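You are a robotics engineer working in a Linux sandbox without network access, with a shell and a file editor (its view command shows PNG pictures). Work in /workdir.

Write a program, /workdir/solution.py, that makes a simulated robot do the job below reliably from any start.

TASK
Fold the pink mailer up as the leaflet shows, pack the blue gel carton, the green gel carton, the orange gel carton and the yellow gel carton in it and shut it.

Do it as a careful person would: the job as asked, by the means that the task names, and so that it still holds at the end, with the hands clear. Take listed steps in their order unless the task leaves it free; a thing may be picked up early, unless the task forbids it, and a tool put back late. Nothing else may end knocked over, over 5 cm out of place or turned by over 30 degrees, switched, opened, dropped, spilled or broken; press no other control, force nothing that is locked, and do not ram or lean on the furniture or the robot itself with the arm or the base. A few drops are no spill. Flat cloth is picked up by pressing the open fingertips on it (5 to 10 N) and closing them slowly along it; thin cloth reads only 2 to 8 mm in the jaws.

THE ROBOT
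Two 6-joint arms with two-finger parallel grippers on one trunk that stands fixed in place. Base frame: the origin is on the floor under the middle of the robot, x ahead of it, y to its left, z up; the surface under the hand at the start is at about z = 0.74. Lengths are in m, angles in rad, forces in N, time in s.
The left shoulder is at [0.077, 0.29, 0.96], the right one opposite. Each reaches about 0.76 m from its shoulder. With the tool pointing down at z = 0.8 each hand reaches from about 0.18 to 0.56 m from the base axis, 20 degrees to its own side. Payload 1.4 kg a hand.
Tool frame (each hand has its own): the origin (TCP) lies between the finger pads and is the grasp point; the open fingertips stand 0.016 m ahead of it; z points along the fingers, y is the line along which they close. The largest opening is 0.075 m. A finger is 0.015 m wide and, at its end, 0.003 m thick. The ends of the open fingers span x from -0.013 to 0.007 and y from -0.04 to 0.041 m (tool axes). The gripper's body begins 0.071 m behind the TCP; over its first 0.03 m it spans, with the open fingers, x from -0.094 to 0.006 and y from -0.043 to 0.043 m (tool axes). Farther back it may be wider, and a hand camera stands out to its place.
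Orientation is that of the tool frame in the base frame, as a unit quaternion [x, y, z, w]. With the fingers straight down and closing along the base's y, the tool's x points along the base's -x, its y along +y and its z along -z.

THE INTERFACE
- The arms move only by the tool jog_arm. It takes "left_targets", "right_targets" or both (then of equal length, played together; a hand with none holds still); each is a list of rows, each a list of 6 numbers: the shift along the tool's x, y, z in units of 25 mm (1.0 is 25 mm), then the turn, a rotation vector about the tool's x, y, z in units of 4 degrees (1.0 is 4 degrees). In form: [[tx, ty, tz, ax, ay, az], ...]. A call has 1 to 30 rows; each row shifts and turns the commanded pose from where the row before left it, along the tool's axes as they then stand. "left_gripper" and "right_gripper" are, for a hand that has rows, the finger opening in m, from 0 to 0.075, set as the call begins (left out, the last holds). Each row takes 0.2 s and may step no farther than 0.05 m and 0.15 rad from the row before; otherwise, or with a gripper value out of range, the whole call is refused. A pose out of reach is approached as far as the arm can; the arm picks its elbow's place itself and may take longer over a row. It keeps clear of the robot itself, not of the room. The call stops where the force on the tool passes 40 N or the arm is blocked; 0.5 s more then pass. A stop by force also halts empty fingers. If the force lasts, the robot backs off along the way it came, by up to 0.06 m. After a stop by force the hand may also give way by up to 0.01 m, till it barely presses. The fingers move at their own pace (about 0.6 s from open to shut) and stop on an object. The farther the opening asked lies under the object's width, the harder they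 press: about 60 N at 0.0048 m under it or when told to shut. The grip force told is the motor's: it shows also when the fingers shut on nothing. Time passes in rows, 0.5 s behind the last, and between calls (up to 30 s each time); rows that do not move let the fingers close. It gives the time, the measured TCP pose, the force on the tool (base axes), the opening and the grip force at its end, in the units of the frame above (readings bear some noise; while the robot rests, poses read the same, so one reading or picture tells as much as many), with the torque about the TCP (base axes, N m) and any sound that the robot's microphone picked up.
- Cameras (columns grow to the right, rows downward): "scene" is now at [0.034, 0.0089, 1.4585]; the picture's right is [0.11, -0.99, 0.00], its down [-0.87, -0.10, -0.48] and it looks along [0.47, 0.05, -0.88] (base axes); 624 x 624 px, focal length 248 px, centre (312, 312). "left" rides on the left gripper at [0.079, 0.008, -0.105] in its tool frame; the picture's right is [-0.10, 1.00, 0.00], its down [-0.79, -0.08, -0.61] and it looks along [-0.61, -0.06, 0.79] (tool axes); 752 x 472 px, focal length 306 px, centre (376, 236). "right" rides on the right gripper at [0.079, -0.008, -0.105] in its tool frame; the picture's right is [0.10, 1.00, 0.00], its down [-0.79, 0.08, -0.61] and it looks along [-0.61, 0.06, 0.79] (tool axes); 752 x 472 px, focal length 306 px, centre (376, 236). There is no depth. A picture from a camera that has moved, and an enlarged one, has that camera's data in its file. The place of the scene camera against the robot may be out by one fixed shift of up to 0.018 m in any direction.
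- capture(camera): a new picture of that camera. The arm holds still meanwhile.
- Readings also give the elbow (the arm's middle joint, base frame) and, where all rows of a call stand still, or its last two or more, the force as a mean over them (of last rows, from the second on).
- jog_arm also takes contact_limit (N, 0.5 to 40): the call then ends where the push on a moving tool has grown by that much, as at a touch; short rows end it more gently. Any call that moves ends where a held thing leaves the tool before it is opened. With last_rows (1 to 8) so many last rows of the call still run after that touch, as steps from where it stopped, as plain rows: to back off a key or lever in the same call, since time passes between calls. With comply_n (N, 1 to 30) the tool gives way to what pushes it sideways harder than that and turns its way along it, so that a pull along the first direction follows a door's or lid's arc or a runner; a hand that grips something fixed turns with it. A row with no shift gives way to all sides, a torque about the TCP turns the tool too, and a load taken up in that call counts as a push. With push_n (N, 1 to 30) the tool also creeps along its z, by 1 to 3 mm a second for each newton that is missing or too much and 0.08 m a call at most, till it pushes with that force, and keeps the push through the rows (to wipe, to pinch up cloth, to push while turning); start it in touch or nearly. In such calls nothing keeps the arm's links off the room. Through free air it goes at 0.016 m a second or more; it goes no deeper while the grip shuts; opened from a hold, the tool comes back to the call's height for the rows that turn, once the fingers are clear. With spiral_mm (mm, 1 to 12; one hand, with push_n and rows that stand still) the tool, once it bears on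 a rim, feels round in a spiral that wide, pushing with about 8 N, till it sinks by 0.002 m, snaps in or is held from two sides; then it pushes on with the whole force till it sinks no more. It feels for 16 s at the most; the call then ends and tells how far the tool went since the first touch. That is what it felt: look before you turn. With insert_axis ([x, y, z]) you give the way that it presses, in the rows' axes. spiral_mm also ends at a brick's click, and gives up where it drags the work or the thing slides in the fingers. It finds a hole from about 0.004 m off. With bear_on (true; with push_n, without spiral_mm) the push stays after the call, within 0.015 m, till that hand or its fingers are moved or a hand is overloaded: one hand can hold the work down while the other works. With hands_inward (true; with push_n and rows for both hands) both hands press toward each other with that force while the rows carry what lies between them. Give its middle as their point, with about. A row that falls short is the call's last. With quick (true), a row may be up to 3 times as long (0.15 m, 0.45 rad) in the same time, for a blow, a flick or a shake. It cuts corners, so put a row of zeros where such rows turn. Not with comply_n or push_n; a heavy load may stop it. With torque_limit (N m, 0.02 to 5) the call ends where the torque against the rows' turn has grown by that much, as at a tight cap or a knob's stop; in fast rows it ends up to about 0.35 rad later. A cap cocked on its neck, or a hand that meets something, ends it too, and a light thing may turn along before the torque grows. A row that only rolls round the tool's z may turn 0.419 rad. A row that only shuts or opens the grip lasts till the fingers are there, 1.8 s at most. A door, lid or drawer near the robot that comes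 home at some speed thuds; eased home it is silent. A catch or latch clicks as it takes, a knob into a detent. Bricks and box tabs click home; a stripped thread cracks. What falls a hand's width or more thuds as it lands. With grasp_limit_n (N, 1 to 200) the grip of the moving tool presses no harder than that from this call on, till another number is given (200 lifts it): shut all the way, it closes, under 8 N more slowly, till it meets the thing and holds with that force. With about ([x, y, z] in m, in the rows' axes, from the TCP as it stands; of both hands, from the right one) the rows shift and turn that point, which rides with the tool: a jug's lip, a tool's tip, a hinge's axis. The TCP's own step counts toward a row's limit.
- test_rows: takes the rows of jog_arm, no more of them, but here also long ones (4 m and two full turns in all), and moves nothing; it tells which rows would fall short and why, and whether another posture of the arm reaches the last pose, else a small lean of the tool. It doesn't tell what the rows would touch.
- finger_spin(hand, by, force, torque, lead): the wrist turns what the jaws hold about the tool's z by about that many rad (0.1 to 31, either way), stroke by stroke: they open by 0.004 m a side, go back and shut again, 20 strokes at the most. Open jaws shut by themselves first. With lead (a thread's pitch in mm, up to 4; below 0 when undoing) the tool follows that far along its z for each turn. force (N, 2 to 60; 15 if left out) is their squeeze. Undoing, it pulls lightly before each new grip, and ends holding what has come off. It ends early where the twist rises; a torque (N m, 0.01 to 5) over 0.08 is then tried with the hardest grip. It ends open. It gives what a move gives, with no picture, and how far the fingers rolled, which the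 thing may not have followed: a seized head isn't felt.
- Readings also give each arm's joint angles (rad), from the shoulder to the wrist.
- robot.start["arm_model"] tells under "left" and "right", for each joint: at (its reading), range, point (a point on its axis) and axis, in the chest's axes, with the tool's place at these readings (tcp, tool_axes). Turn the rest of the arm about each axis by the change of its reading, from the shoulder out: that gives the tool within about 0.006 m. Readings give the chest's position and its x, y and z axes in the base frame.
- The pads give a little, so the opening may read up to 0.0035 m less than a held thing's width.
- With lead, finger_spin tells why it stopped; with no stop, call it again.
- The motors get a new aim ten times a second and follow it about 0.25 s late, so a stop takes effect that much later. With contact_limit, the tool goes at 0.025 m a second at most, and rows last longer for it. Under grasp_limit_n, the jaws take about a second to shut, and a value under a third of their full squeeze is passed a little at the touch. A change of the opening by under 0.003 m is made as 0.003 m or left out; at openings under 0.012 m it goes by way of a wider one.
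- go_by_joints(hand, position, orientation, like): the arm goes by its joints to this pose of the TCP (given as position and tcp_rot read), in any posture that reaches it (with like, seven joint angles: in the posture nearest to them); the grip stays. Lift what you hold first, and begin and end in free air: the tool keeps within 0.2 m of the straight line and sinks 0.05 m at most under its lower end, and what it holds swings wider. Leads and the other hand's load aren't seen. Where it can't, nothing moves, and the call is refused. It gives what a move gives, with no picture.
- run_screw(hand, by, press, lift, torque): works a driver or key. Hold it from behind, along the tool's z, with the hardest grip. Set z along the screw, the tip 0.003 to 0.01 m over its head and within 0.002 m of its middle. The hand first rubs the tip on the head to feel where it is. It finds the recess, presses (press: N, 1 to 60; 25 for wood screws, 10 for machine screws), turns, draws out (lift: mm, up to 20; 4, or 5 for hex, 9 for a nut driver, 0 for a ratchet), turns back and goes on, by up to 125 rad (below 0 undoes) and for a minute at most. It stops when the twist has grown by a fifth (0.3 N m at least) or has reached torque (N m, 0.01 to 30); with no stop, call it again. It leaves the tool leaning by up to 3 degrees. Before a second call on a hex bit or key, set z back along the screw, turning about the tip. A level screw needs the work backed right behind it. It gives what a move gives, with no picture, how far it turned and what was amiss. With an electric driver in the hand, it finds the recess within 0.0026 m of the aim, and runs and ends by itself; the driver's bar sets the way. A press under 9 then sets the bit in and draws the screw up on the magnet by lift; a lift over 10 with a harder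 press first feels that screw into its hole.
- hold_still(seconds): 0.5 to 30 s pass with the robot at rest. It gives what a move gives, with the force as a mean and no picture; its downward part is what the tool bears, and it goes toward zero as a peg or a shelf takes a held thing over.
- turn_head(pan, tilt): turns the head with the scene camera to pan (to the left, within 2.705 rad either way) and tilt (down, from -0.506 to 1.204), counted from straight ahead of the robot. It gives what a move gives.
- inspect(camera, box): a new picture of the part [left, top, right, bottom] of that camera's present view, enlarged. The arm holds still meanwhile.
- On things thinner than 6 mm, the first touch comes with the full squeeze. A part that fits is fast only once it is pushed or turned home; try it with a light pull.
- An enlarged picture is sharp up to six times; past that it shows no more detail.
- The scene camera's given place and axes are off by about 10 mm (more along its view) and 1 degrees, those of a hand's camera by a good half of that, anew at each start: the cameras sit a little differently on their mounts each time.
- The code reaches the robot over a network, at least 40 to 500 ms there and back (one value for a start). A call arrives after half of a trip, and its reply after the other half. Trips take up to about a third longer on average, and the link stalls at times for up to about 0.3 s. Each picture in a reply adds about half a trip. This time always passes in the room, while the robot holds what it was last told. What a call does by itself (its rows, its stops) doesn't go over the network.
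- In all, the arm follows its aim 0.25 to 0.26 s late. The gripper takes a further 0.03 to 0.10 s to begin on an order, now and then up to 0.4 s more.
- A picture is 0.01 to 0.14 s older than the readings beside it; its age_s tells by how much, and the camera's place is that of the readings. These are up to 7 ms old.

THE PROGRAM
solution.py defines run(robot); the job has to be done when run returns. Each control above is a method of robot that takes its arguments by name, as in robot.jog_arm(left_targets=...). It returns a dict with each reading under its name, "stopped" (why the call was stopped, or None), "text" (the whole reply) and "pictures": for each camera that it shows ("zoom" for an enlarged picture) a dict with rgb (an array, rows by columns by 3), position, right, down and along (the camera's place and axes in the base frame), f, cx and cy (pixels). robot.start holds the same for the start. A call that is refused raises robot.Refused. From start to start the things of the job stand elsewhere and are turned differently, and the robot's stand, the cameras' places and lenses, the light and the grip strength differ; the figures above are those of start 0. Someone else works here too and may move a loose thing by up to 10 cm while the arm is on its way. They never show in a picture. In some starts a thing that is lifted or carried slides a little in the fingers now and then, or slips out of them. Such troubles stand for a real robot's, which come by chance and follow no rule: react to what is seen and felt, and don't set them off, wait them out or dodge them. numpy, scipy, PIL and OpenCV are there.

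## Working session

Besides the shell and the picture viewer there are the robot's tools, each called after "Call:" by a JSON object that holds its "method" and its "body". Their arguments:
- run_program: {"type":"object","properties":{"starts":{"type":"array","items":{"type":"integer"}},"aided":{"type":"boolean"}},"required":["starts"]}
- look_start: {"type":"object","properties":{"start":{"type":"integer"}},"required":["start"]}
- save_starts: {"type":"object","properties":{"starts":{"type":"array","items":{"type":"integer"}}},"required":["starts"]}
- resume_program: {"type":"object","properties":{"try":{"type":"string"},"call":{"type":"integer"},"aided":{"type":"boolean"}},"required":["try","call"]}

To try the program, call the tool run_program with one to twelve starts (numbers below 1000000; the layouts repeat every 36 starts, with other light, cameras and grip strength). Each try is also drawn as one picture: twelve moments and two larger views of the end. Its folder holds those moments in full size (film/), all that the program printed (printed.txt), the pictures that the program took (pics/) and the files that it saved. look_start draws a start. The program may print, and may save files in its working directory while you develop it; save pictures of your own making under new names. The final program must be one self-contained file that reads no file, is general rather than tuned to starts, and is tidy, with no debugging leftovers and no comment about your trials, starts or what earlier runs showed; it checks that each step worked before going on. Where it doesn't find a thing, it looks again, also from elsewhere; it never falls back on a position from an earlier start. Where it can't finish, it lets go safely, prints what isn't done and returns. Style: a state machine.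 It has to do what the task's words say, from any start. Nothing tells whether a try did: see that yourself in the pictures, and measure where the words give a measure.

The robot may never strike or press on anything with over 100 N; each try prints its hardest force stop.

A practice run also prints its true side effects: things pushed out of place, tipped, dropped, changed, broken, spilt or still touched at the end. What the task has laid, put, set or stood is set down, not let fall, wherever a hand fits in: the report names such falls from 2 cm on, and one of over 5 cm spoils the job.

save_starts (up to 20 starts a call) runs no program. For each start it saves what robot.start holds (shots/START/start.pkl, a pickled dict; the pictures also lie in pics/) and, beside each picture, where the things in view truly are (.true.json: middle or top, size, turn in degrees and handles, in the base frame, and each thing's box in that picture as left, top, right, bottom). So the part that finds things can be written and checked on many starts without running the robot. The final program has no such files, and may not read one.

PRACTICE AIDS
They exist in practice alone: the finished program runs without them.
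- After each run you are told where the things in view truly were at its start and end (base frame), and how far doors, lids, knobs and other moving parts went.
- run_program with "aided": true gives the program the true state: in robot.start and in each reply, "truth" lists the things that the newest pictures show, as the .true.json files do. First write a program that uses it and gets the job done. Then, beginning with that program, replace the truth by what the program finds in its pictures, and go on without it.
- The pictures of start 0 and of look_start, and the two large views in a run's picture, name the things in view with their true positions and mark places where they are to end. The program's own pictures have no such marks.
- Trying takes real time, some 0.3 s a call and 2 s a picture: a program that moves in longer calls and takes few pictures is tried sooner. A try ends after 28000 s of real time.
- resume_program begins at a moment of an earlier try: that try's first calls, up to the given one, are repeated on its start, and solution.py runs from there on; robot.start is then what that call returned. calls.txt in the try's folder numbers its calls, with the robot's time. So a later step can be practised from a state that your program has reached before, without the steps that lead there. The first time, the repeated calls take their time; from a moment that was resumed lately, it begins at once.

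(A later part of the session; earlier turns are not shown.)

Call:
{"method": "run_program", "body": {"starts": [36,37,38,39,40,41,45,48,53,56], "aided": true}}

```text
start 36: the program ran to its end; ended at 2628 s after 1511 calls; force stops 0; side effects: none; picture: runs/080_start36/film.png
truly, at the start (base frame, m): pink mailer middle [0.347, 0.139, 0.741], turned -13.0 degrees; blue gel carton middle [0.666, -0.195, 0.766], turned 9.0 degrees; pink mailer inside top [0.348, 0.143, 0.743], turned -13.0 degrees; green gel carton middle [0.659, -0.125, 0.766], turned 4.0 degrees; orange gel carton middle [0.651, -0.056, 0.766], turned 7.0 degrees; yellow gel carton middle [0.644, 0.014, 0.766], turned 3.0 degrees; pink mailer back wall middle [0.369, 0.234, 0.741], turned to -0.0 degrees (shut 90.0, open 0.0); pink mailer left back ear middle [0.237, 0.263, 0.741], turned to 0.0 degrees (shut 90.0, open 0.0); pink mailer left outer wall middle [0.21, 0.17, 0.741], turned to 0.0 degrees (shut 90.0, open 0.0); pink mailer front wall middle [0.325, 0.043, 0.741], turned to 0.0 degrees (shut 90.0, open 0.0); pink mailer lid middle [0.391, 0.328, 0.741], turned to 0.0 degrees (shut 90.0, open 0.0); pink mailer right back ear middle [0.5, 0.203, 0.741], turned to 0.0 degrees (shut 90.0, open 0.0); pink mailer right outer wall middle [0.483, 0.107, 0.741], turned to 0.0 degrees (shut 90.0, open 0.0); pink mailer left lid wing middle [0.273, 0.357, 0.741], turned to 0.0 degrees (shut 90.0, open 0.0); pink mailer right wall top middle [0.517, 0.099, 0.741], turned to 0.0 degrees (shut 90.0, open 0.0); pink mailer left front ear middle [0.194, 0.075, 0.741], turned to -0.0 degrees (shut 90.0, open 0.0)
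truly, at the end (base frame, m): pink mailer middle [0.383, 0.057, 0.741], turned -101.0 degrees; blue gel carton middle [0.393, 0.129, 0.761], turned -9.0 degrees; pink mailer inside top [0.387, 0.057, 0.743], turned -101.0 degrees; green gel carton middle [0.373, -0.016, 0.761], turned -10.0 degrees; orange gel carton middle [0.376, 0.026, 0.761], turned -9.0 degrees; yellow gel carton middle [0.387, 0.074, 0.761], turned -11.0 degrees; teal face towel middle [0.181, 0.632, 0.762], its own corners [[0.196, 0.749, 0.745], [0.204, 0.615, 0.743], [0.249, 0.655, 0.753], [0.032, 0.642, 0.743]], 24% lying open
truly, parts that move: pink mailer back wall turns from 90 (shut) to 0 (open) degrees: -0 at the start, -0.1 to 137.7 on the way, 91.2 at the end; pink mailer left back ear turns from 90 (shut) to 0 (open) degrees: 0 at the start, -17.9 to 154.2 on the way, 89.6 at the end; pink mailer left outer wall turns from 90 (shut) to 0 (open) degrees: 0 at the start, -0.1 to 90.4 on the way, 89.6 at the end; pink mailer front wall turns from 90 (shut) to 0 (open) degrees: 0 at the start, 0 to 139.1 on the way, 89.3 at the end; pink mailer lid turns from 90 (shut) to 0 (open) degrees: 0 at the start, -31.9 to 91 on the way, 91 at the end; pink mailer right back ear turns from 90 (shut) to 0 (open) degrees: 0 at the start, -1.3 to 151.8 on the way, 89.6 at the end; pink mailer right outer wall turns from 90 (shut) to 0 (open) degrees: 0 at the start, -0.1 to 90.5 on the way, 89.6 at the end; pink mailer left lid wing turns from 90 (shut) to 0 (open) degrees: 0 at the start, 0 to 154.2 on the way, 90.9 at the end
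Done: the mailer is folded, packed and shut.
t 2628 cpu 109 mem 327

start 37: the program ran to its end; ended at 17 s after 14 calls; force stops 0; side effects: none; picture: runs/080_start37/film.png
truly, at the start (base frame, m): pink mailer middle [0.286, 0.177, 0.741], turned -49.0 degrees; blue gel carton middle [0.572, -0.173, 0.766], turned -18.0 degrees; pink mailer inside top [0.289, 0.179, 0.743], turned -49.0 degrees; green gel carton middle [0.597, -0.107, 0.766], turned -23.0 degrees; orange gel carton middle [0.621, -0.042, 0.766], turned -20.0 degrees; yellow gel carton middle [0.646, 0.024, 0.766], turned -24.0 degrees; pink mailer back wall middle [0.36, 0.241, 0.741], turned to -0.0 degrees (shut 90.0, open 0.0); pink mailer right back ear middle [0.447, 0.137, 0.741], turned to 0.0 degrees (shut 90.0, open 0.0); pink mailer right outer wall middle [0.377, 0.07, 0.741], turned to 0.0 degrees (shut 90.0, open 0.0); pink mailer right wall top middle [0.399, 0.044, 0.741], turned to 0.0 degrees (shut 90.0, open 0.0); pink mailer right front ear middle [0.3, 0.012, 0.741], turned to -0.0 degrees (shut 90.0, open 0.0); pink mailer lid middle [0.434, 0.303, 0.741], turned to 0.0 degrees (shut 90.0, open 0.0); pink mailer front wall middle [0.211, 0.113, 0.741], turned to 0.0 degrees (shut 90.0, open 0.0); pink mailer right lid wing middle [0.513, 0.213, 0.741], turned to 0.0 degrees (shut 90.0, open 0.0); pink mailer right inner wall middle [0.422, 0.018, 0.741], turned to 0.0 degrees (shut 90.0, open 0.0); pink mailer left back ear middle [0.272, 0.342, 0.741], turned to 0.0 degrees (shut 90.0, open 0.0)
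truly, at the end (base frame, m): pink mailer middle [0.286, 0.177, 0.741], turned -49.0 degrees; blue gel carton middle [0.572, -0.173, 0.766], turned -18.0 degrees; pink mailer inside top [0.289, 0.179, 0.743], turned -49.0 degrees; green gel carton middle [0.597, -0.107, 0.766], turned -23.0 degrees; orange gel carton middle [0.621, -0.042, 0.766], turned -20.0 degrees; yellow gel carton middle [0.646, 0.024, 0.766], turned -24.0 degrees; teal face towel middle [0.181, 0.632, 0.762], its own corners [[0.196, 0.749, 0.745], [0.204, 0.615, 0.743], [0.249, 0.655, 0.753], [0.032, 0.642, 0.743]], 24% lying open; pink mailer left inner wall middle [0.15, 0.336, 0.741], turned to 0.0 degrees (shut 90.0, open 0.0); pink mailer left wall top middle [0.172, 0.31, 0.741], turned to 0.0 degrees (shut 90.0, open 0.0); pink mailer left back ear middle [0.272, 0.342, 0.741], turned to 0.0 degrees (shut 90.0, open 0.0); pink mailer left outer wall middle [0.195, 0.283, 0.741], turned to 0.0 degrees (shut 90.0, open 0.0); pink mailer left lid wing middle [0.356, 0.396, 0.741], turned to 0.0 degrees (shut 90.0, open 0.0); pink mailer back wall middle [0.36, 0.241, 0.741], turned to -0.0 degrees (shut 90.0, open 0.0); pink mailer lid middle [0.434, 0.303, 0.741], turned to 0.0 degrees (shut 90.0, open 0.0)
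truly, parts that move: pink mailer back wall turns from 90 (shut) to 0 (open) degrees: -0 at the start, -0 to -0 on the way, -0 at the end; pink mailer right back ear turns from 90 (shut) to 0 (open) degrees: 0 at the start, 0 to 0 on the way, 0 at the end; pink mailer right outer wall turns from 90 (shut) to 0 (open) degrees: 0 at the start, 0 to 0 on the way, 0 at the end; pink mailer right wall top turns from 90 (shut) to 0 (open) degrees: 0 at the start, 0 to 0 on the way, 0 at the end; pink mailer right front ear turns from 90 (shut) to 0 (open) degrees: -0 at the start, -0 to -0 on the way, -0 at the end; pink mailer lid turns from 90 (shut) to 0 (open) degrees: 0 at the start, 0 to 0 on the way, 0 at the end; pink mailer front wall turns from 90 (shut) to 0 (open) degrees: 0 at the start, 0 to 0 on the way, 0 at the end; pink mailer right lid wing turns from 90 (shut) to 0 (open) degrees: 0 at the start, 0 to 0 on the way, 0 at the end
Traceback (most recent call last):
  File "solution.py", line 3184, in run
    try: lab.run()
         ~~~~~~~^^
  File "solution.py", line 2736, in run
    state = state()
  File "solution.py", line 2758, in look_round
    self.map_table()
    ~~~~~~~~~~~~~~^^
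  File "solution.py", line 3144, in map_table
    Job.map_table(s); s.maps=getattr(s,'maps',0)+1; p=[p for p in s.robot.pics if p['f']<300][-1]
                                                      ~~~~~~~~~~~~~~~~~~~~~~~~~~~~~~~~~~~~~~~^^^^
IndexError: list index out of range

t 16 cpu 1 mem 210

start 38: the program ran to its end; ended at 2999 s after 1569 calls; force stops 1, the hardest at 40 N; side effects: none; picture: runs/080_start38/film.png
truly, at the start (base frame, m): pink mailer middle [0.293, -0.092, 0.741], turned -86.0 degrees; blue gel carton middle [0.495, -0.426, 0.766], turned -168.0 degrees; pink mailer inside top [0.297, -0.091, 0.743], turned -86.0 degrees; green gel carton middle [0.506, -0.495, 0.766], turned -173.0 degrees; orange gel carton middle [0.518, -0.564, 0.766], turned -170.0 degrees; yellow gel carton middle [0.529, -0.633, 0.766], turned -174.0 degrees; pink mailer left outer wall middle [0.283, 0.048, 0.741], turned to 0.0 degrees (shut 90.0, open 0.0); pink mailer left wall top middle [0.28, 0.083, 0.741], turned to 0.0 degrees (shut 90.0, open 0.0); pink mailer left front ear middle [0.187, 0.036, 0.741], turned to -0.0 degrees (shut 90.0, open 0.0); pink mailer left back ear middle [0.38, 0.05, 0.741], turned to 0.0 degrees (shut 90.0, open 0.0); pink mailer left inner wall middle [0.277, 0.117, 0.741], turned to 0.0 degrees (shut 90.0, open 0.0); pink mailer front wall middle [0.196, -0.099, 0.741], turned to 0.0 degrees (shut 90.0, open 0.0); pink mailer back wall middle [0.391, -0.084, 0.741], turned to -0.0 degrees (shut 90.0, open 0.0); pink mailer left lid wing middle [0.48, 0.043, 0.741], turned to 0.0 degrees (shut 90.0, open 0.0); pink mailer lid middle [0.487, -0.077, 0.741], turned to 0.0 degrees (shut 90.0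, open 0.0); pink mailer right outer wall middle [0.304, -0.231, 0.741], turned to 0.0 degrees (shut 90.0, open 0.0)
truly, at the end (base frame, m): pink mailer middle [0.422, 0.042, 0.741], turned -83.0 degrees; blue gel carton middle [0.421, -0.04, 0.761], turned -173.0 degrees; pink mailer inside top [0.426, 0.043, 0.743], turned -83.0 degrees; green gel carton middle [0.399, 0.101, 0.761], turned -169.0 degrees; orange gel carton middle [0.403, 0.017, 0.761], turned -176.0 degrees; yellow gel carton middle [0.454, 0.054, 0.785], turned -7.0 degrees
truly, parts that move: pink mailer left outer wall turns from 90 (shut) to 0 (open) degrees: 0 at the start, -0.1 to 90.4 on the way, 89.6 at the end; pink mailer left wall top turns from 90 (shut) to 0 (open) degrees: 0 at the start, 0 to 99.5 on the way, 80.2 at the end; pink mailer left front ear turns from 90 (shut) to 0 (open) degrees: -0 at the start, -6.7 to 153.5 on the way, 89.6 at the end; pink mailer left back ear turns from 90 (shut) to 0 (open) degrees: 0 at the start, -0.3 to 152.9 on the way, 89.6 at the end; pink mailer left inner wall turns from 90 (shut) to 0 (open) degrees: 0 at the start, -0.1 to 109.5 on the way, 99.1 at the end; pink mailer front wall turns from 90 (shut) to 0 (open) degrees: 0 at the start, -0.1 to 139.3 on the way, 89.3 at the end; pink mailer back wall turns from 90 (shut) to 0 (open) degrees: -0 at the start, -0.1 to 137.4 on the way, 88.8 at the end; pink mailer left lid wing turns from 90 (shut) to 0 (open) degrees: 0 at the start, 0 to 155.1 on the way, 74 at the end
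Not done: stopped in pack; the mailer is not shut; cartons not packed: yellow.
t 2999 cpu 189 mem 328

start 39: the program ran to its end; ended at 2647 s after 1301 calls; force stops 0; side effects: none; picture: runs/080_start39/film.png
truly, at the start (base frame, m): pink mailer middle [0.39, 0.106, 0.741], turned -77.0 degrees; blue gel carton middle [0.635, -0.099, 0.766], turned -144.0 degrees; pink mailer inside top [0.394, 0.107, 0.743], turned -77.0 degrees; green gel carton middle [0.674, -0.157, 0.766], turned -149.0 degrees; orange gel carton middle [0.712, -0.215, 0.766], turned -146.0 degrees; yellow gel carton middle [0.751, -0.274, 0.766], turned -150.0 degrees; pink mailer right inner wall middle [0.437, -0.098, 0.741], turned to 0.0 degrees (shut 90.0, open 0.0); pink mailer right front ear middle [0.326, -0.048, 0.741], turned to -0.0 degrees (shut 90.0, open 0.0); pink mailer right wall top middle [0.43, -0.064, 0.741], turned to 0.0 degrees (shut 90.0, open 0.0); pink mailer front wall middle [0.294, 0.083, 0.741], turned to 0.0 degrees (shut 90.0, open 0.0); pink mailer right outer wall middle [0.422, -0.03, 0.741], turned to 0.0 degrees (shut 90.0, open 0.0); pink mailer left front ear middle [0.265, 0.215, 0.741], turned to -0.0 degrees (shut 90.0, open 0.0); pink mailer left outer wall middle [0.358, 0.242, 0.741], turned to 0.0 degrees (shut 90.0, open 0.0); pink mailer right back ear middle [0.515, -0.003, 0.741], turned to 0.0 degrees (shut 90.0, open 0.0); pink mailer left wall top middle [0.35, 0.276, 0.741], turned to 0.0 degrees (shut 90.0, open 0.0); pink mailer left inner wall middle [0.342, 0.309, 0.741], turned to 0.0 degrees (shut 90.0, open 0.0)
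truly, at the end (base frame, m): pink mailer middle [0.432, 0.054, 0.741], turned -93.0 degrees; blue gel carton middle [0.424, -0.025, 0.761], turned 178.0 degrees; pink mailer inside top [0.436, 0.054, 0.743], turned -93.0 degrees; green gel carton middle [0.432, 0.13, 0.761], turned 175.0 degrees; orange gel carton middle [0.413, 0.044, 0.761], turned 141.0 degrees; yellow gel carton middle [0.454, 0.086, 0.761], turned 167.0 degrees; teal face towel middle [0.287, 0.597, 0.762], its own corners [[0.302, 0.714, 0.745], [0.31, 0.58, 0.743], [0.355, 0.619, 0.753], [0.138, 0.607, 0.743]], 24% lying open
truly, parts that move: pink mailer right inner wall turns from 90 (shut) to 0 (open) degrees: 0 at the start, 0 to 112 on the way, 99.4 at the end; pink mailer right front ear turns from 90 (shut) to 0 (open) degrees: -0 at the start, -5.3 to 147.8 on the way, 89.6 at the end; pink mailer right wall top turns from 90 (shut) to 0 (open) degrees: 0 at the start, -0.1 to 85.6 on the way, 79.8 at the end; pink mailer front wall turns from 90 (shut) to 0 (open) degrees: 0 at the start, 0 to 138.3 on the way, 89.5 at the end; pink mailer right outer wall turns from 90 (shut) to 0 (open) degrees: 0 at the start, -0.1 to 90.4 on the way, 89.6 at the end; pink mailer left front ear turns from 90 (shut) to 0 (open) degrees: -0 at the start, -5.3 to 149.8 on the way, 89.6 at the end; pink mailer left outer wall turns from 90 (shut) to 0 (open) degrees: 0 at the start, -0.2 to 90.4 on the way, 89.6 at the end; pink mailer right back ear turns from 90 (shut) to 0 (open) degrees: 0 at the start, -1.3 to 150.4 on the way, 89.6 at the end
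Not done: stopped in pack; the mailer is not shut; cartons not packed: orange, yellow.
t 2646 cpu 185 mem 324

start 40: the program ran to its end; ended at 2831 s after 1420 calls; force stops 1, the hardest at 40 N; side effects: none; picture: runs/080_start40/film.png
truly, at the start (base frame, m): pink mailer middle [0.283, 0.175, 0.741], turned -45.0 degrees; blue gel carton middle [0.656, 0.055, 0.766], turned -145.0 degrees; pink mailer inside top [0.286, 0.178, 0.743], turned -45.0 degrees; green gel carton middle [0.693, -0.004, 0.766], turned -150.0 degrees; orange gel carton middle [0.731, -0.063, 0.766], turned -147.0 degrees; yellow gel carton middle [0.768, -0.122, 0.766], turned -151.0 degrees; pink mailer front wall middle [0.214, 0.107, 0.741], turned to 0.0 degrees (shut 90.0, open 0.0); pink mailer back wall middle [0.353, 0.244, 0.741], turned to -0.0 degrees (shut 90.0, open 0.0); pink mailer right outer wall middle [0.381, 0.075, 0.741], turned to 0.0 degrees (shut 90.0, open 0.0); pink mailer left outer wall middle [0.185, 0.275, 0.741], turned to 0.0 degrees (shut 90.0, open 0.0); pink mailer right front ear middle [0.309, 0.011, 0.741], turned to -0.0 degrees (shut 90.0, open 0.0); pink mailer right back ear middle [0.447, 0.147, 0.741], turned to 0.0 degrees (shut 90.0, open 0.0); pink mailer right wall top middle [0.406, 0.051, 0.741], turned to 0.0 degrees (shut 90.0, open 0.0); pink mailer left back ear middle [0.258, 0.339, 0.741], turned to 0.0 degrees (shut 90.0, open 0.0); pink mailer lid middle [0.422, 0.312, 0.741], turned to 0.0 degrees (shut 90.0, open 0.0); pink mailer right inner wall middle [0.43, 0.026, 0.741], turned to 0.0 degrees (shut 90.0, open 0.0)
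truly, at the end (base frame, m): pink mailer middle [0.363, 0.065, 0.741], turned -80.0 degrees; green gel carton middle [0.373, -0.005, 0.761], turned -169.0 degrees; yellow gel carton middle [0.355, 0.088, 0.761], turned -170.0 degrees; teal face towel middle [0.181, 0.632, 0.762], its own corners [[0.196, 0.749, 0.745], [0.204, 0.615, 0.743], [0.249, 0.655, 0.753], [0.032, 0.642, 0.743]], 24% lying open; pink mailer left wall top middle [0.345, 0.169, 0.805], turned to 85.7 degrees (shut 90.0, open 0.0); pink mailer left front ear middle [0.308, 0.162, 0.772], turned to 89.6 degrees (shut 90.0, open 0.0); pink mailer left outer wall middle [0.344, 0.172, 0.773], turned to 89.6 degrees (shut 90.0, open 0.0); pink mailer left inner wall middle [0.345, 0.165, 0.774], turned to 93.7 degrees (shut 90.0, open 0.0); pink mailer left lid wing middle [0.346, 0.161, 0.779], turned to 89.5 degrees (shut 90.0, open 0.0)
truly, parts that move: pink mailer front wall turns from 90 (shut) to 0 (open) degrees: 0 at the start, 0 to 138.5 on the way, 89.3 at the end; pink mailer back wall turns from 90 (shut) to 0 (open) degrees: -0 at the start, -0.1 to 135.2 on the way, 91.2 at the end; pink mailer right outer wall turns from 90 (shut) to 0 (open) degrees: 0 at the start, -0.1 to 91 on the way, 89.6 at the end; pink mailer left outer wall turns from 90 (shut) to 0 (open) degrees: 0 at the start, -0.9 to 90.4 on the way, 89.6 at the end; pink mailer right front ear turns from 90 (shut) to 0 (open) degrees: -0 at the start, -5.7 to 149.4 on the way, 89.6 at the end; pink mailer right back ear turns from 90 (shut) to 0 (open) degrees: 0 at the start, -16 to 152 on the way, 89.6 at the end; pink mailer right wall top turns from 90 (shut) to 0 (open) degrees: 0 at the start, 0 to 92.5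 on the way, 80 at the end; pink mailer left back ear turns from 90 (shut) to 0 (open) degrees: 0 at the start, 0 to 154.3 on the way, 89.6 at the end
Done: the mailer is folded, packed and shut.
t 2831 cpu 141 mem 326

start 41: the program ran to its end; ended at 784 s after 357 calls; force stops 0; side effects: none; picture: runs/080_start41/film.png
truly, at the start (base frame, m): pink mailer middle [0.312, 0.097, 0.741], turned -24.0 degrees; blue gel carton middle [0.585, -0.222, 0.766], turned -4.0 degrees; pink mailer inside top [0.314, 0.1, 0.743], turned -24.0 degrees; green gel carton middle [0.594, -0.153, 0.766], turned -9.0 degrees; orange gel carton middle [0.602, -0.083, 0.766], turned -6.0 degrees; yellow gel carton middle [0.611, -0.014, 0.766], turned -10.0 degrees; pink mailer right front ear middle [0.396, -0.046, 0.741], turned to -0.0 degrees (shut 90.0, open 0.0); pink mailer back wall middle [0.351, 0.187, 0.741], turned to -0.0 degrees (shut 90.0, open 0.0); pink mailer front wall middle [0.273, 0.007, 0.741], turned to 0.0 degrees (shut 90.0, open 0.0); pink mailer right outer wall middle [0.44, 0.04, 0.741], turned to 0.0 degrees (shut 90.0, open 0.0); pink mailer left outer wall middle [0.184, 0.153, 0.741], turned to 0.0 degrees (shut 90.0, open 0.0); pink mailer right back ear middle [0.474, 0.131, 0.741], turned to 0.0 degrees (shut 90.0, open 0.0); pink mailer left back ear middle [0.227, 0.24, 0.741], turned to 0.0 degrees (shut 90.0, open 0.0); pink mailer right wall top middle [0.472, 0.026, 0.741], turned to 0.0 degrees (shut 90.0, open 0.0); pink mailer lid middle [0.39, 0.275, 0.741], turned to 0.0 degrees (shut 90.0, open 0.0); carton board middle [0.598, -0.118, 0.744], turned -7.0 degrees
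truly, at the end (base frame, m): pink mailer middle [0.367, 0.114, 0.772], turned -67.0 degrees; blue gel carton middle [0.585, -0.222, 0.766], turned -4.0 degrees; pink mailer inside top [0.371, 0.116, 0.771], turned -67.0 degrees; green gel carton middle [0.594, -0.153, 0.766], turned -9.0 degrees; orange gel carton middle [0.602, -0.083, 0.766], turned -6.0 degrees; yellow gel carton middle [0.611, -0.014, 0.766], turned -10.0 degrees; teal face towel middle [0.181, 0.632, 0.762], its own corners [[0.196, 0.749, 0.745], [0.204, 0.615, 0.743], [0.249, 0.655, 0.753], [0.032, 0.642, 0.743]], 24% lying open; pink mailer left inner wall middle [0.284, 0.306, 0.772], turned to -0.1 degrees (shut 90.0, open 0.0); pink mailer left front ear middle [0.267, 0.218, 0.83], turned to -1.2 degrees (shut 90.0, open 0.0); pink mailer left wall top middle [0.298, 0.275, 0.772], turned to 0.0 degrees (shut 90.0, open 0.0); pink mailer left outer wall middle [0.311, 0.243, 0.772], turned to 0.0 degrees (shut 90.0, open 0.0); pink mailer left back ear middle [0.398, 0.269, 0.758], turned to 33.4 degrees (shut 90.0, open 0.0)
truly, parts that move: pink mailer right front ear turns from 90 (shut) to 0 (open) degrees: -0 at the start, -5.2 to -0 on the way, -1.2 at the end; pink mailer back wall turns from 90 (shut) to 0 (open) degrees: -0 at the start, -0.1 to 27.1 on the way, 27.1 at the end; pink mailer front wall turns from 90 (shut) to 0 (open) degrees: 0 at the start, 0 to 138.2 on the way, 81.7 at the end; pink mailer right outer wall turns from 90 (shut) to 0 (open) degrees: 0 at the start, 0 to 1.9 on the way, 0.3 at the end; pink mailer left outer wall turns from 90 (shut) to 0 (open) degrees: 0 at the start, 0 to 0.1 on the way, 0 at the end; pink mailer right back ear turns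 from 90 (shut) to 0 (open) degrees: 0 at the start, 0 to 1.8 on the way, 1.2 at the end; pink mailer left back ear turns from 90 (shut) to 0 (open) degrees: 0 at the start, 0 to 61.3 on the way, 33.4 at the end; pink mailer right wall top turns from 90 (shut) to 0 (open) degrees: 0 at the start, 0 to 0.3 on the way, 0.3 at the end
   pressing.allow_for(shapes[1:])
    ~~~~~~~~~~~~~~~~~~^^^^^^^^^^^^
  File "solution.py", line 515, in allow_for
    self.cost[ways] += shortfall(np.min(room, axis=0), WANTED_ROOM, LEAST_ROOM)
                                 ~~~~~~^^^^^^^^^^^^^^
    return _wrapreduction(a, np.minimum, 'min', axis, None, out,
                          keepdims=keepdims, initial=initial, where=where)
    return ufunc.reduce(obj, axis, dtype, out, **passkwargs)
           ~~~~~~~~~~~~^^^^^^^^^^^^^^^^^^^^^^^^^^^^^^^^^^^^^
ValueError: zero-size array to reduction operation minimum which has no identity

t 783 cpu 58 mem 316

start 45: the program ran to its end; ended at 2318 s after 1211 calls; force stops 0; side effects: none; picture: runs/080_start45/film.png
truly, at the start (base frame, m): pink mailer middle [0.357, 0.334, 0.741], turned -11.0 degrees; blue gel carton middle [0.678, 0.097, 0.766], turned 144.0 degrees; pink mailer inside top [0.358, 0.338, 0.743], turned -11.0 degrees; green gel carton middle [0.634, 0.043, 0.766], turned 139.0 degrees; orange gel carton middle [0.59, -0.011, 0.766], turned 142.0 degrees; yellow gel carton middle [0.545, -0.065, 0.766], turned 138.0 degrees; pink mailer front wall middle [0.338, 0.238, 0.741], turned to 0.0 degrees (shut 90.0, open 0.0); pink mailer right front ear middle [0.47, 0.213, 0.741], turned to -0.0 degrees (shut 90.0, open 0.0); pink mailer left front ear middle [0.206, 0.266, 0.741], turned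 to -0.0 degrees (shut 90.0, open 0.0); pink mailer right outer wall middle [0.494, 0.307, 0.741], turned to 0.0 degrees (shut 90.0, open 0.0); pink mailer left outer wall middle [0.22, 0.362, 0.741], turned to 0.0 degrees (shut 90.0, open 0.0); pink mailer back wall middle [0.376, 0.43, 0.741], turned to -0.0 degrees (shut 90.0, open 0.0); pink mailer right wall top middle [0.528, 0.3, 0.741], turned to 0.0 degrees (shut 90.0, open 0.0); pink mailer left wall top middle [0.185, 0.368, 0.741], turned to 0.0 degrees (shut 90.0, open 0.0); pink mailer right inner wall middle [0.562, 0.293, 0.741], turned to 0.0 degrees (shut 90.0, open 0.0); pink mailer right back ear middle [0.508, 0.403, 0.741], turned to 0.0 degrees (shut 90.0, open 0.0)
truly, at the end (base frame, m): pink mailer middle [0.35, 0.129, 0.741], turned -94.0 degrees; blue gel carton middle [0.349, 0.152, 0.761], turned 174.0 degrees; teal face towel middle [0.217, 0.738, 0.762], its own corners [[0.231, 0.855, 0.745], [0.24, 0.721, 0.743], [0.285, 0.761, 0.753], [0.067, 0.748, 0.743]], 24% lying open; pink mailer left front ear middle [0.321, 0.236, 0.772], turned to 89.6 degrees (shut 90.0, open 0.0); pink mailer left wall top middle [0.358, 0.234, 0.805], turned to 80.2 degrees (shut 90.0, open 0.0); pink mailer left outer wall middle [0.358, 0.237, 0.773], turned to 89.6 degrees (shut 90.0, open 0.0); pink mailer left inner wall middle [0.357, 0.23, 0.775], turned to 99.0 degrees (shut 90.0, open 0.0); pink mailer left lid wing middle [0.357, 0.225, 0.779], turned to 90.7 degrees (shut 90.0, open 0.0); pink mailer front wall middle [0.283, 0.134, 0.773], turned to 89.3 degrees (shut 90.0, open 0.0); pink mailer tuck flap middle [0.286, 0.134, 0.772], turned to 88.3 degrees (shut 90.0, open 0.0)
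truly, parts that move: pink mailer front wall turns from 90 (shut) to 0 (open) degrees: 0 at the start, 0 to 138.5 on the way, 89.3 at the end; pink mailer right front ear turns from 90 (shut) to 0 (open) degrees: -0 at the start, -5.7 to 145.5 on the way, 89.6 at the end; pink mailer left front ear turns from 90 (shut) to 0 (open) degrees: -0 at the start, -5.7 to 152.8 on the way, 89.6 at the end; pink mailer right outer wall turns from 90 (shut) to 0 (open) degrees: 0 at the start, -0.1 to 90.3 on the way, 89.6 at the end; pink mailer left outer wall turns from 90 (shut) to 0 (open) degrees: 0 at the start, -0.8 to 90.4 on the way, 89.6 at the end; pink mailer back wall turns from 90 (shut) to 0 (open) degrees: -0 at the start, -0.1 to 136.8 on the way, 90.8 at the end; pink mailer right wall top turns from 90 (shut) to 0 (open) degrees: 0 at the start, -0.1 to 99 on the way, 81.1 at the end; pink mailer left wall top turns from 90 (shut) to 0 (open) degrees: 0 at the start, 0 to 98.4 on the way, 80.2 at the end
Done: the mailer is folded, packed and shut.
t 2318 cpu 119 mem 326

start 48: the program ran to its end; ended at 2642 s after 1248 calls; force stops 0; side effects: none; picture: runs/080_start48/film.png
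truly, at the start (base frame, m): pink mailer middle [0.347, 0.083, 0.741], turned -59.0 degrees; blue gel carton middle [0.571, -0.142, 0.766], turned -30.0 degrees; pink mailer inside top [0.35, 0.085, 0.743], turned -59.0 degrees; green gel carton middle [0.609, -0.083, 0.766], turned -35.0 degrees; orange gel carton middle [0.648, -0.025, 0.766], turned -32.0 degrees; yellow gel carton middle [0.686, 0.034, 0.766], turned -36.0 degrees; pink mailer left outer wall middle [0.275, 0.204, 0.741], turned to 0.0 degrees (shut 90.0, open 0.0); pink mailer front wall middle [0.262, 0.033, 0.741], turned to 0.0 degrees (shut 90.0, open 0.0); pink mailer right front ear middle [0.332, -0.082, 0.741], turned to -0.0 degrees (shut 90.0, open 0.0); pink mailer back wall middle [0.431, 0.133, 0.741], turned to -0.0 degrees (shut 90.0, open 0.0); pink mailer left front ear middle [0.195, 0.15, 0.741], turned to -0.0 degrees (shut 90.0, open 0.0); pink mailer left wall top middle [0.258, 0.234, 0.741], turned to 0.0 degrees (shut 90.0, open 0.0); pink mailer left back ear middle [0.361, 0.248, 0.741], turned to 0.0 degrees (shut 90.0, open 0.0); pink mailer left inner wall middle [0.24, 0.263, 0.741], turned to 0.0 degrees (shut 90.0, open 0.0); pink mailer right outer wall middle [0.418, -0.038, 0.741], turned to 0.0 degrees (shut 90.0, open 0.0); pink mailer right wall top middle [0.435, -0.068, 0.741], turned to 0.0 degrees (shut 90.0, open 0.0)
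truly, at the end (base frame, m): pink mailer middle [0.393, 0.059, 0.741], turned -91.0 degrees; yellow gel carton middle [0.391, 0.084, 0.761], turned -2.0 degrees; teal face towel middle [0.217, 0.597, 0.762], its own corners [[0.231, 0.714, 0.745], [0.24, 0.58, 0.743], [0.285, 0.619, 0.753], [0.067, 0.607, 0.743]], 24% lying open
truly, parts that move: pink mailer left outer wall turns from 90 (shut) to 0 (open) degrees: 0 at the start, -1.4 to 90.4 on the way, 89.6 at the end; pink mailer front wall turns from 90 (shut) to 0 (open) degrees: 0 at the start, 0 to 138.8 on the way, 89.4 at the end; pink mailer right front ear turns from 90 (shut) to 0 (open) degrees: -0 at the start, -6.1 to 148.6 on the way, 89.6 at the end; pink mailer back wall turns from 90 (shut) to 0 (open) degrees: -0 at the start, -0.1 to 138.1 on the way, 91.2 at the end; pink mailer left front ear turns from 90 (shut) to 0 (open) degrees: -0 at the start, -6.1 to 151.5 on the way, 89.6 at the end; pink mailer left wall top turns from 90 (shut) to 0 (open) degrees: 0 at the start, -1.6 to 99.2 on the way, 79.8 at the end; pink mailer left back ear turns from 90 (shut) to 0 (open) degrees: 0 at the start, -18.1 to 152.2 on the way, 89.6 at the end; pink mailer left inner wall turns from 90 (shut) to 0 (open) degrees: 0 at the start, 0 to 107.1 on the way, 99.4 at the end
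Done: the mailer is folded, packed and shut.
t 2641 cpu 129 mem 314

start 53: the program ran to its end; ended at 19 s after 14 calls; force stops 0; side effects: none; picture: runs/080_start53/film.png
truly, at the start (base frame, m): pink mailer middle [0.324, 0.141, 0.741], turned -77.0 degrees; blue gel carton middle [0.698, 0.041, 0.766], turned 172.0 degrees; pink mailer inside top [0.328, 0.142, 0.743], turned -77.0 degrees; green gel carton middle [0.685, -0.028, 0.766], turned 167.0 degrees; orange gel carton middle [0.672, -0.097, 0.766], turned 170.0 degrees; yellow gel carton middle [0.659, -0.165, 0.766], turned 166.0 degrees; pink mailer front wall middle [0.228, 0.119, 0.741], turned to 0.0 degrees (shut 90.0, open 0.0); pink mailer right front ear middle [0.26, -0.012, 0.741], turned to -0.0 degrees (shut 90.0, open 0.0); pink mailer right inner wall middle [0.37, -0.063, 0.741], turned to 0.0 degrees (shut 90.0, open 0.0); pink mailer right wall top middle [0.363, -0.03, 0.741], turned to 0.0 degrees (shut 90.0, open 0.0); pink mailer right outer wall middle [0.355, 0.004, 0.741], turned to 0.0 degrees (shut 90.0, open 0.0); pink mailer left front ear middle [0.199, 0.251, 0.741], turned to -0.0 degrees (shut 90.0, open 0.0); pink mailer back wall middle [0.419, 0.163, 0.741], turned to -0.0 degrees (shut 90.0, open 0.0); pink mailer left outer wall middle [0.292, 0.277, 0.741], turned to 0.0 degrees (shut 90.0, open 0.0); pink mailer right back ear middle [0.448, 0.031, 0.741], turned to 0.0 degrees (shut 90.0, open 0.0); pink mailer left wall top middle [0.285, 0.311, 0.741], turned to 0.0 degrees (shut 90.0, open 0.0)
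truly, at the end (base frame, m): pink mailer middle [0.324, 0.141, 0.741], turned -77.0 degrees; blue gel carton middle [0.698, 0.041, 0.766], turned 172.0 degrees; pink mailer inside top [0.328, 0.142, 0.743], turned -77.0 degrees; green gel carton middle [0.685, -0.028, 0.766], turned 167.0 degrees; orange gel carton middle [0.672, -0.097, 0.766], turned 170.0 degrees; yellow gel carton middle [0.659, -0.165, 0.766], turned 166.0 degrees; teal face towel middle [0.181, 0.632, 0.762], its own corners [[0.196, 0.749, 0.745], [0.204, 0.615, 0.743], [0.249, 0.655, 0.753], [0.032, 0.642, 0.743]], 24% lying open; pink mailer left inner wall middle [0.277, 0.345, 0.741], turned to 0.0 degrees (shut 90.0, open 0.0); pink mailer left wall top middle [0.285, 0.311, 0.741], turned to 0.0 degrees (shut 90.0, open 0.0); pink mailer left front ear middle [0.199, 0.251, 0.741], turned to -0.0 degrees (shut 90.0, open 0.0); pink mailer left outer wall middle [0.292, 0.277, 0.741], turned to 0.0 degrees (shut 90.0, open 0.0); pink mailer left back ear middle [0.388, 0.294, 0.741], turned to 0.0 degrees (shut 90.0, open 0.0)
truly, parts that move: pink mailer front wall turns from 90 (shut) to 0 (open) degrees: 0 at the start, 0 to 0 on the way, 0 at the end; pink mailer right front ear turns from 90 (shut) to 0 (open) degrees: -0 at the start, -0 to -0 on the way, -0 at the end; pink mailer right inner wall turns from 90 (shut) to 0 (open) degrees: 0 at the start, 0 to 0 on the way, 0 at the end; pink mailer right wall top turns from 90 (shut) to 0 (open) degrees: 0 at the start, 0 to 0 on the way, 0 at the end; pink mailer right outer wall turns from 90 (shut) to 0 (open) degrees: 0 at the start, 0 to 0 on the way, 0 at the end; pink mailer left front ear turns from 90 (shut) to 0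 (open) degrees: -0 at the start, -0 to -0 on the way, -0 at the end; pink mailer back wall turns from 90 (shut) to 0 (open) degrees: -0 at the start, -0 to -0 on the way, -0 at the end; pink mailer left outer wall turns from 90 (shut) to 0 (open) degrees: 0 at the start, 0 to 0 on the way, 0 at the end
Traceback (most recent call last):
  File "solution.py", line 3184, in run
    try: lab.run()
         ~~~~~~~^^
  File "solution.py", line 2736, in run
    state = state()
  File "solution.py", line 2758, in look_round
    self.map_table()
    ~~~~~~~~~~~~~~^^
  File "solution.py", line 3144, in map_table
    Job.map_table(s); s.maps=getattr(s,'maps',0)+1; p=[p for p in s.robot.pics if p['f']<300][-1]
                                                      ~~~~~~~~~~~~~~~~~~~~~~~~~~~~~~~~~~~~~~~^^^^
IndexError: list index out of range

t 18 cpu 1 mem 210

start 56: the program ran to its end; ended at 2448 s after 1341 calls; force stops 2, the hardest at 40 N; side effects: none; picture: runs/080_start56/film.png
truly, at the start (base frame, m): pink mailer middle [0.332, 0.195, 0.741], turned -46.0 degrees; blue gel carton middle [0.739, 0.064, 0.766], turned 126.0 degrees; pink mailer inside top [0.335, 0.198, 0.743], turned -46.0 degrees; green gel carton middle [0.68, 0.026, 0.766], turned 121.0 degrees; orange gel carton middle [0.622, -0.012, 0.766], turned 124.0 degrees; yellow gel carton middle [0.563, -0.05, 0.766], turned 120.0 degrees; pink mailer right front ear middle [0.356, 0.031, 0.741], turned to -0.0 degrees (shut 90.0, open 0.0); pink mailer left outer wall middle [0.234, 0.296, 0.741], turned to 0.0 degrees (shut 90.0, open 0.0); pink mailer back wall middle [0.402, 0.264, 0.741], turned to -0.0 degrees (shut 90.0, open 0.0); pink mailer right inner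 wall middle [0.477, 0.045, 0.741], turned to 0.0 degrees (shut 90.0, open 0.0); pink mailer right wall top middle [0.454, 0.07, 0.741], turned to 0.0 degrees (shut 90.0, open 0.0); pink mailer left back ear middle [0.307, 0.36, 0.741], turned to 0.0 degrees (shut 90.0, open 0.0); pink mailer front wall middle [0.262, 0.127, 0.741], turned to 0.0 degrees (shut 90.0, open 0.0); pink mailer right outer wall middle [0.429, 0.095, 0.741], turned to 0.0 degrees (shut 90.0, open 0.0); pink mailer left wall top middle [0.21, 0.321, 0.741], turned to 0.0 degrees (shut 90.0, open 0.0); pink mailer left front ear middle [0.169, 0.225, 0.741], turned to -0.0 degrees (shut 90.0, open 0.0)
truly, at the end (base frame, m): pink mailer middle [0.356, 0.057, 0.741], turned -77.0 degrees; blue gel carton middle [0.739, 0.064, 0.766], turned 126.0 degrees; pink mailer inside top [0.36, 0.058, 0.743], turned -77.0 degrees; green gel carton middle [0.356, 0.038, 0.761], turned -168.0 degrees; orange gel carton middle [0.34, 0.126, 0.761], turned -168.0 degrees; yellow gel carton middle [0.373, -0.005, 0.761], turned -167.0 degrees; teal face towel middle [0.181, 0.703, 0.762], its own corners [[0.196, 0.82, 0.745], [0.204, 0.686, 0.743], [0.249, 0.725, 0.753], [0.032, 0.713, 0.743]], 24% lying open; pink mailer left wall top middle [0.332, 0.159, 0.805], turned to 81.0 degrees (shut 90.0, open 0.0)
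truly, parts that move: pink mailer right front ear turns from 90 (shut) to 0 (open) degrees: -0 at the start, -6.7 to 146 on the way, 89.6 at the end; pink mailer left outer wall turns from 90 (shut) to 0 (open) degrees: 0 at the start, -1.1 to 90.4 on the way, 89.6 at the end; pink mailer back wall turns from 90 (shut) to 0 (open) degrees: -0 at the start, -0.1 to 138 on the way, 89.3 at the end; pink mailer right inner wall turns from 90 (shut) to 0 (open) degrees: 0 at the start, -0.1 to 103.7 on the way, 99 at the end; pink mailer right wall top turns from 90 (shut) to 0 (open) degrees: 0 at the start, 0 to 100 on the way, 80.2 at the end; pink mailer left back ear turns from 90 (shut) to 0 (open) degrees: 0 at the start, -18.9 to 152.3 on the way, 89.6 at the end; pink mailer front wall turns from 90 (shut) to 0 (open) degrees: 0 at the start, 0 to 139.2 on the way, 90.2 at the end; pink mailer right outer wall turns from 90 (shut) to 0 (open) degrees: 0 at the start, -0.1 to 90.6 on the way, 89.6 at the end
Not done: stopped in pack; the mailer is not shut; cartons not packed: blue.
t 2448 cpu 160 mem 337
```

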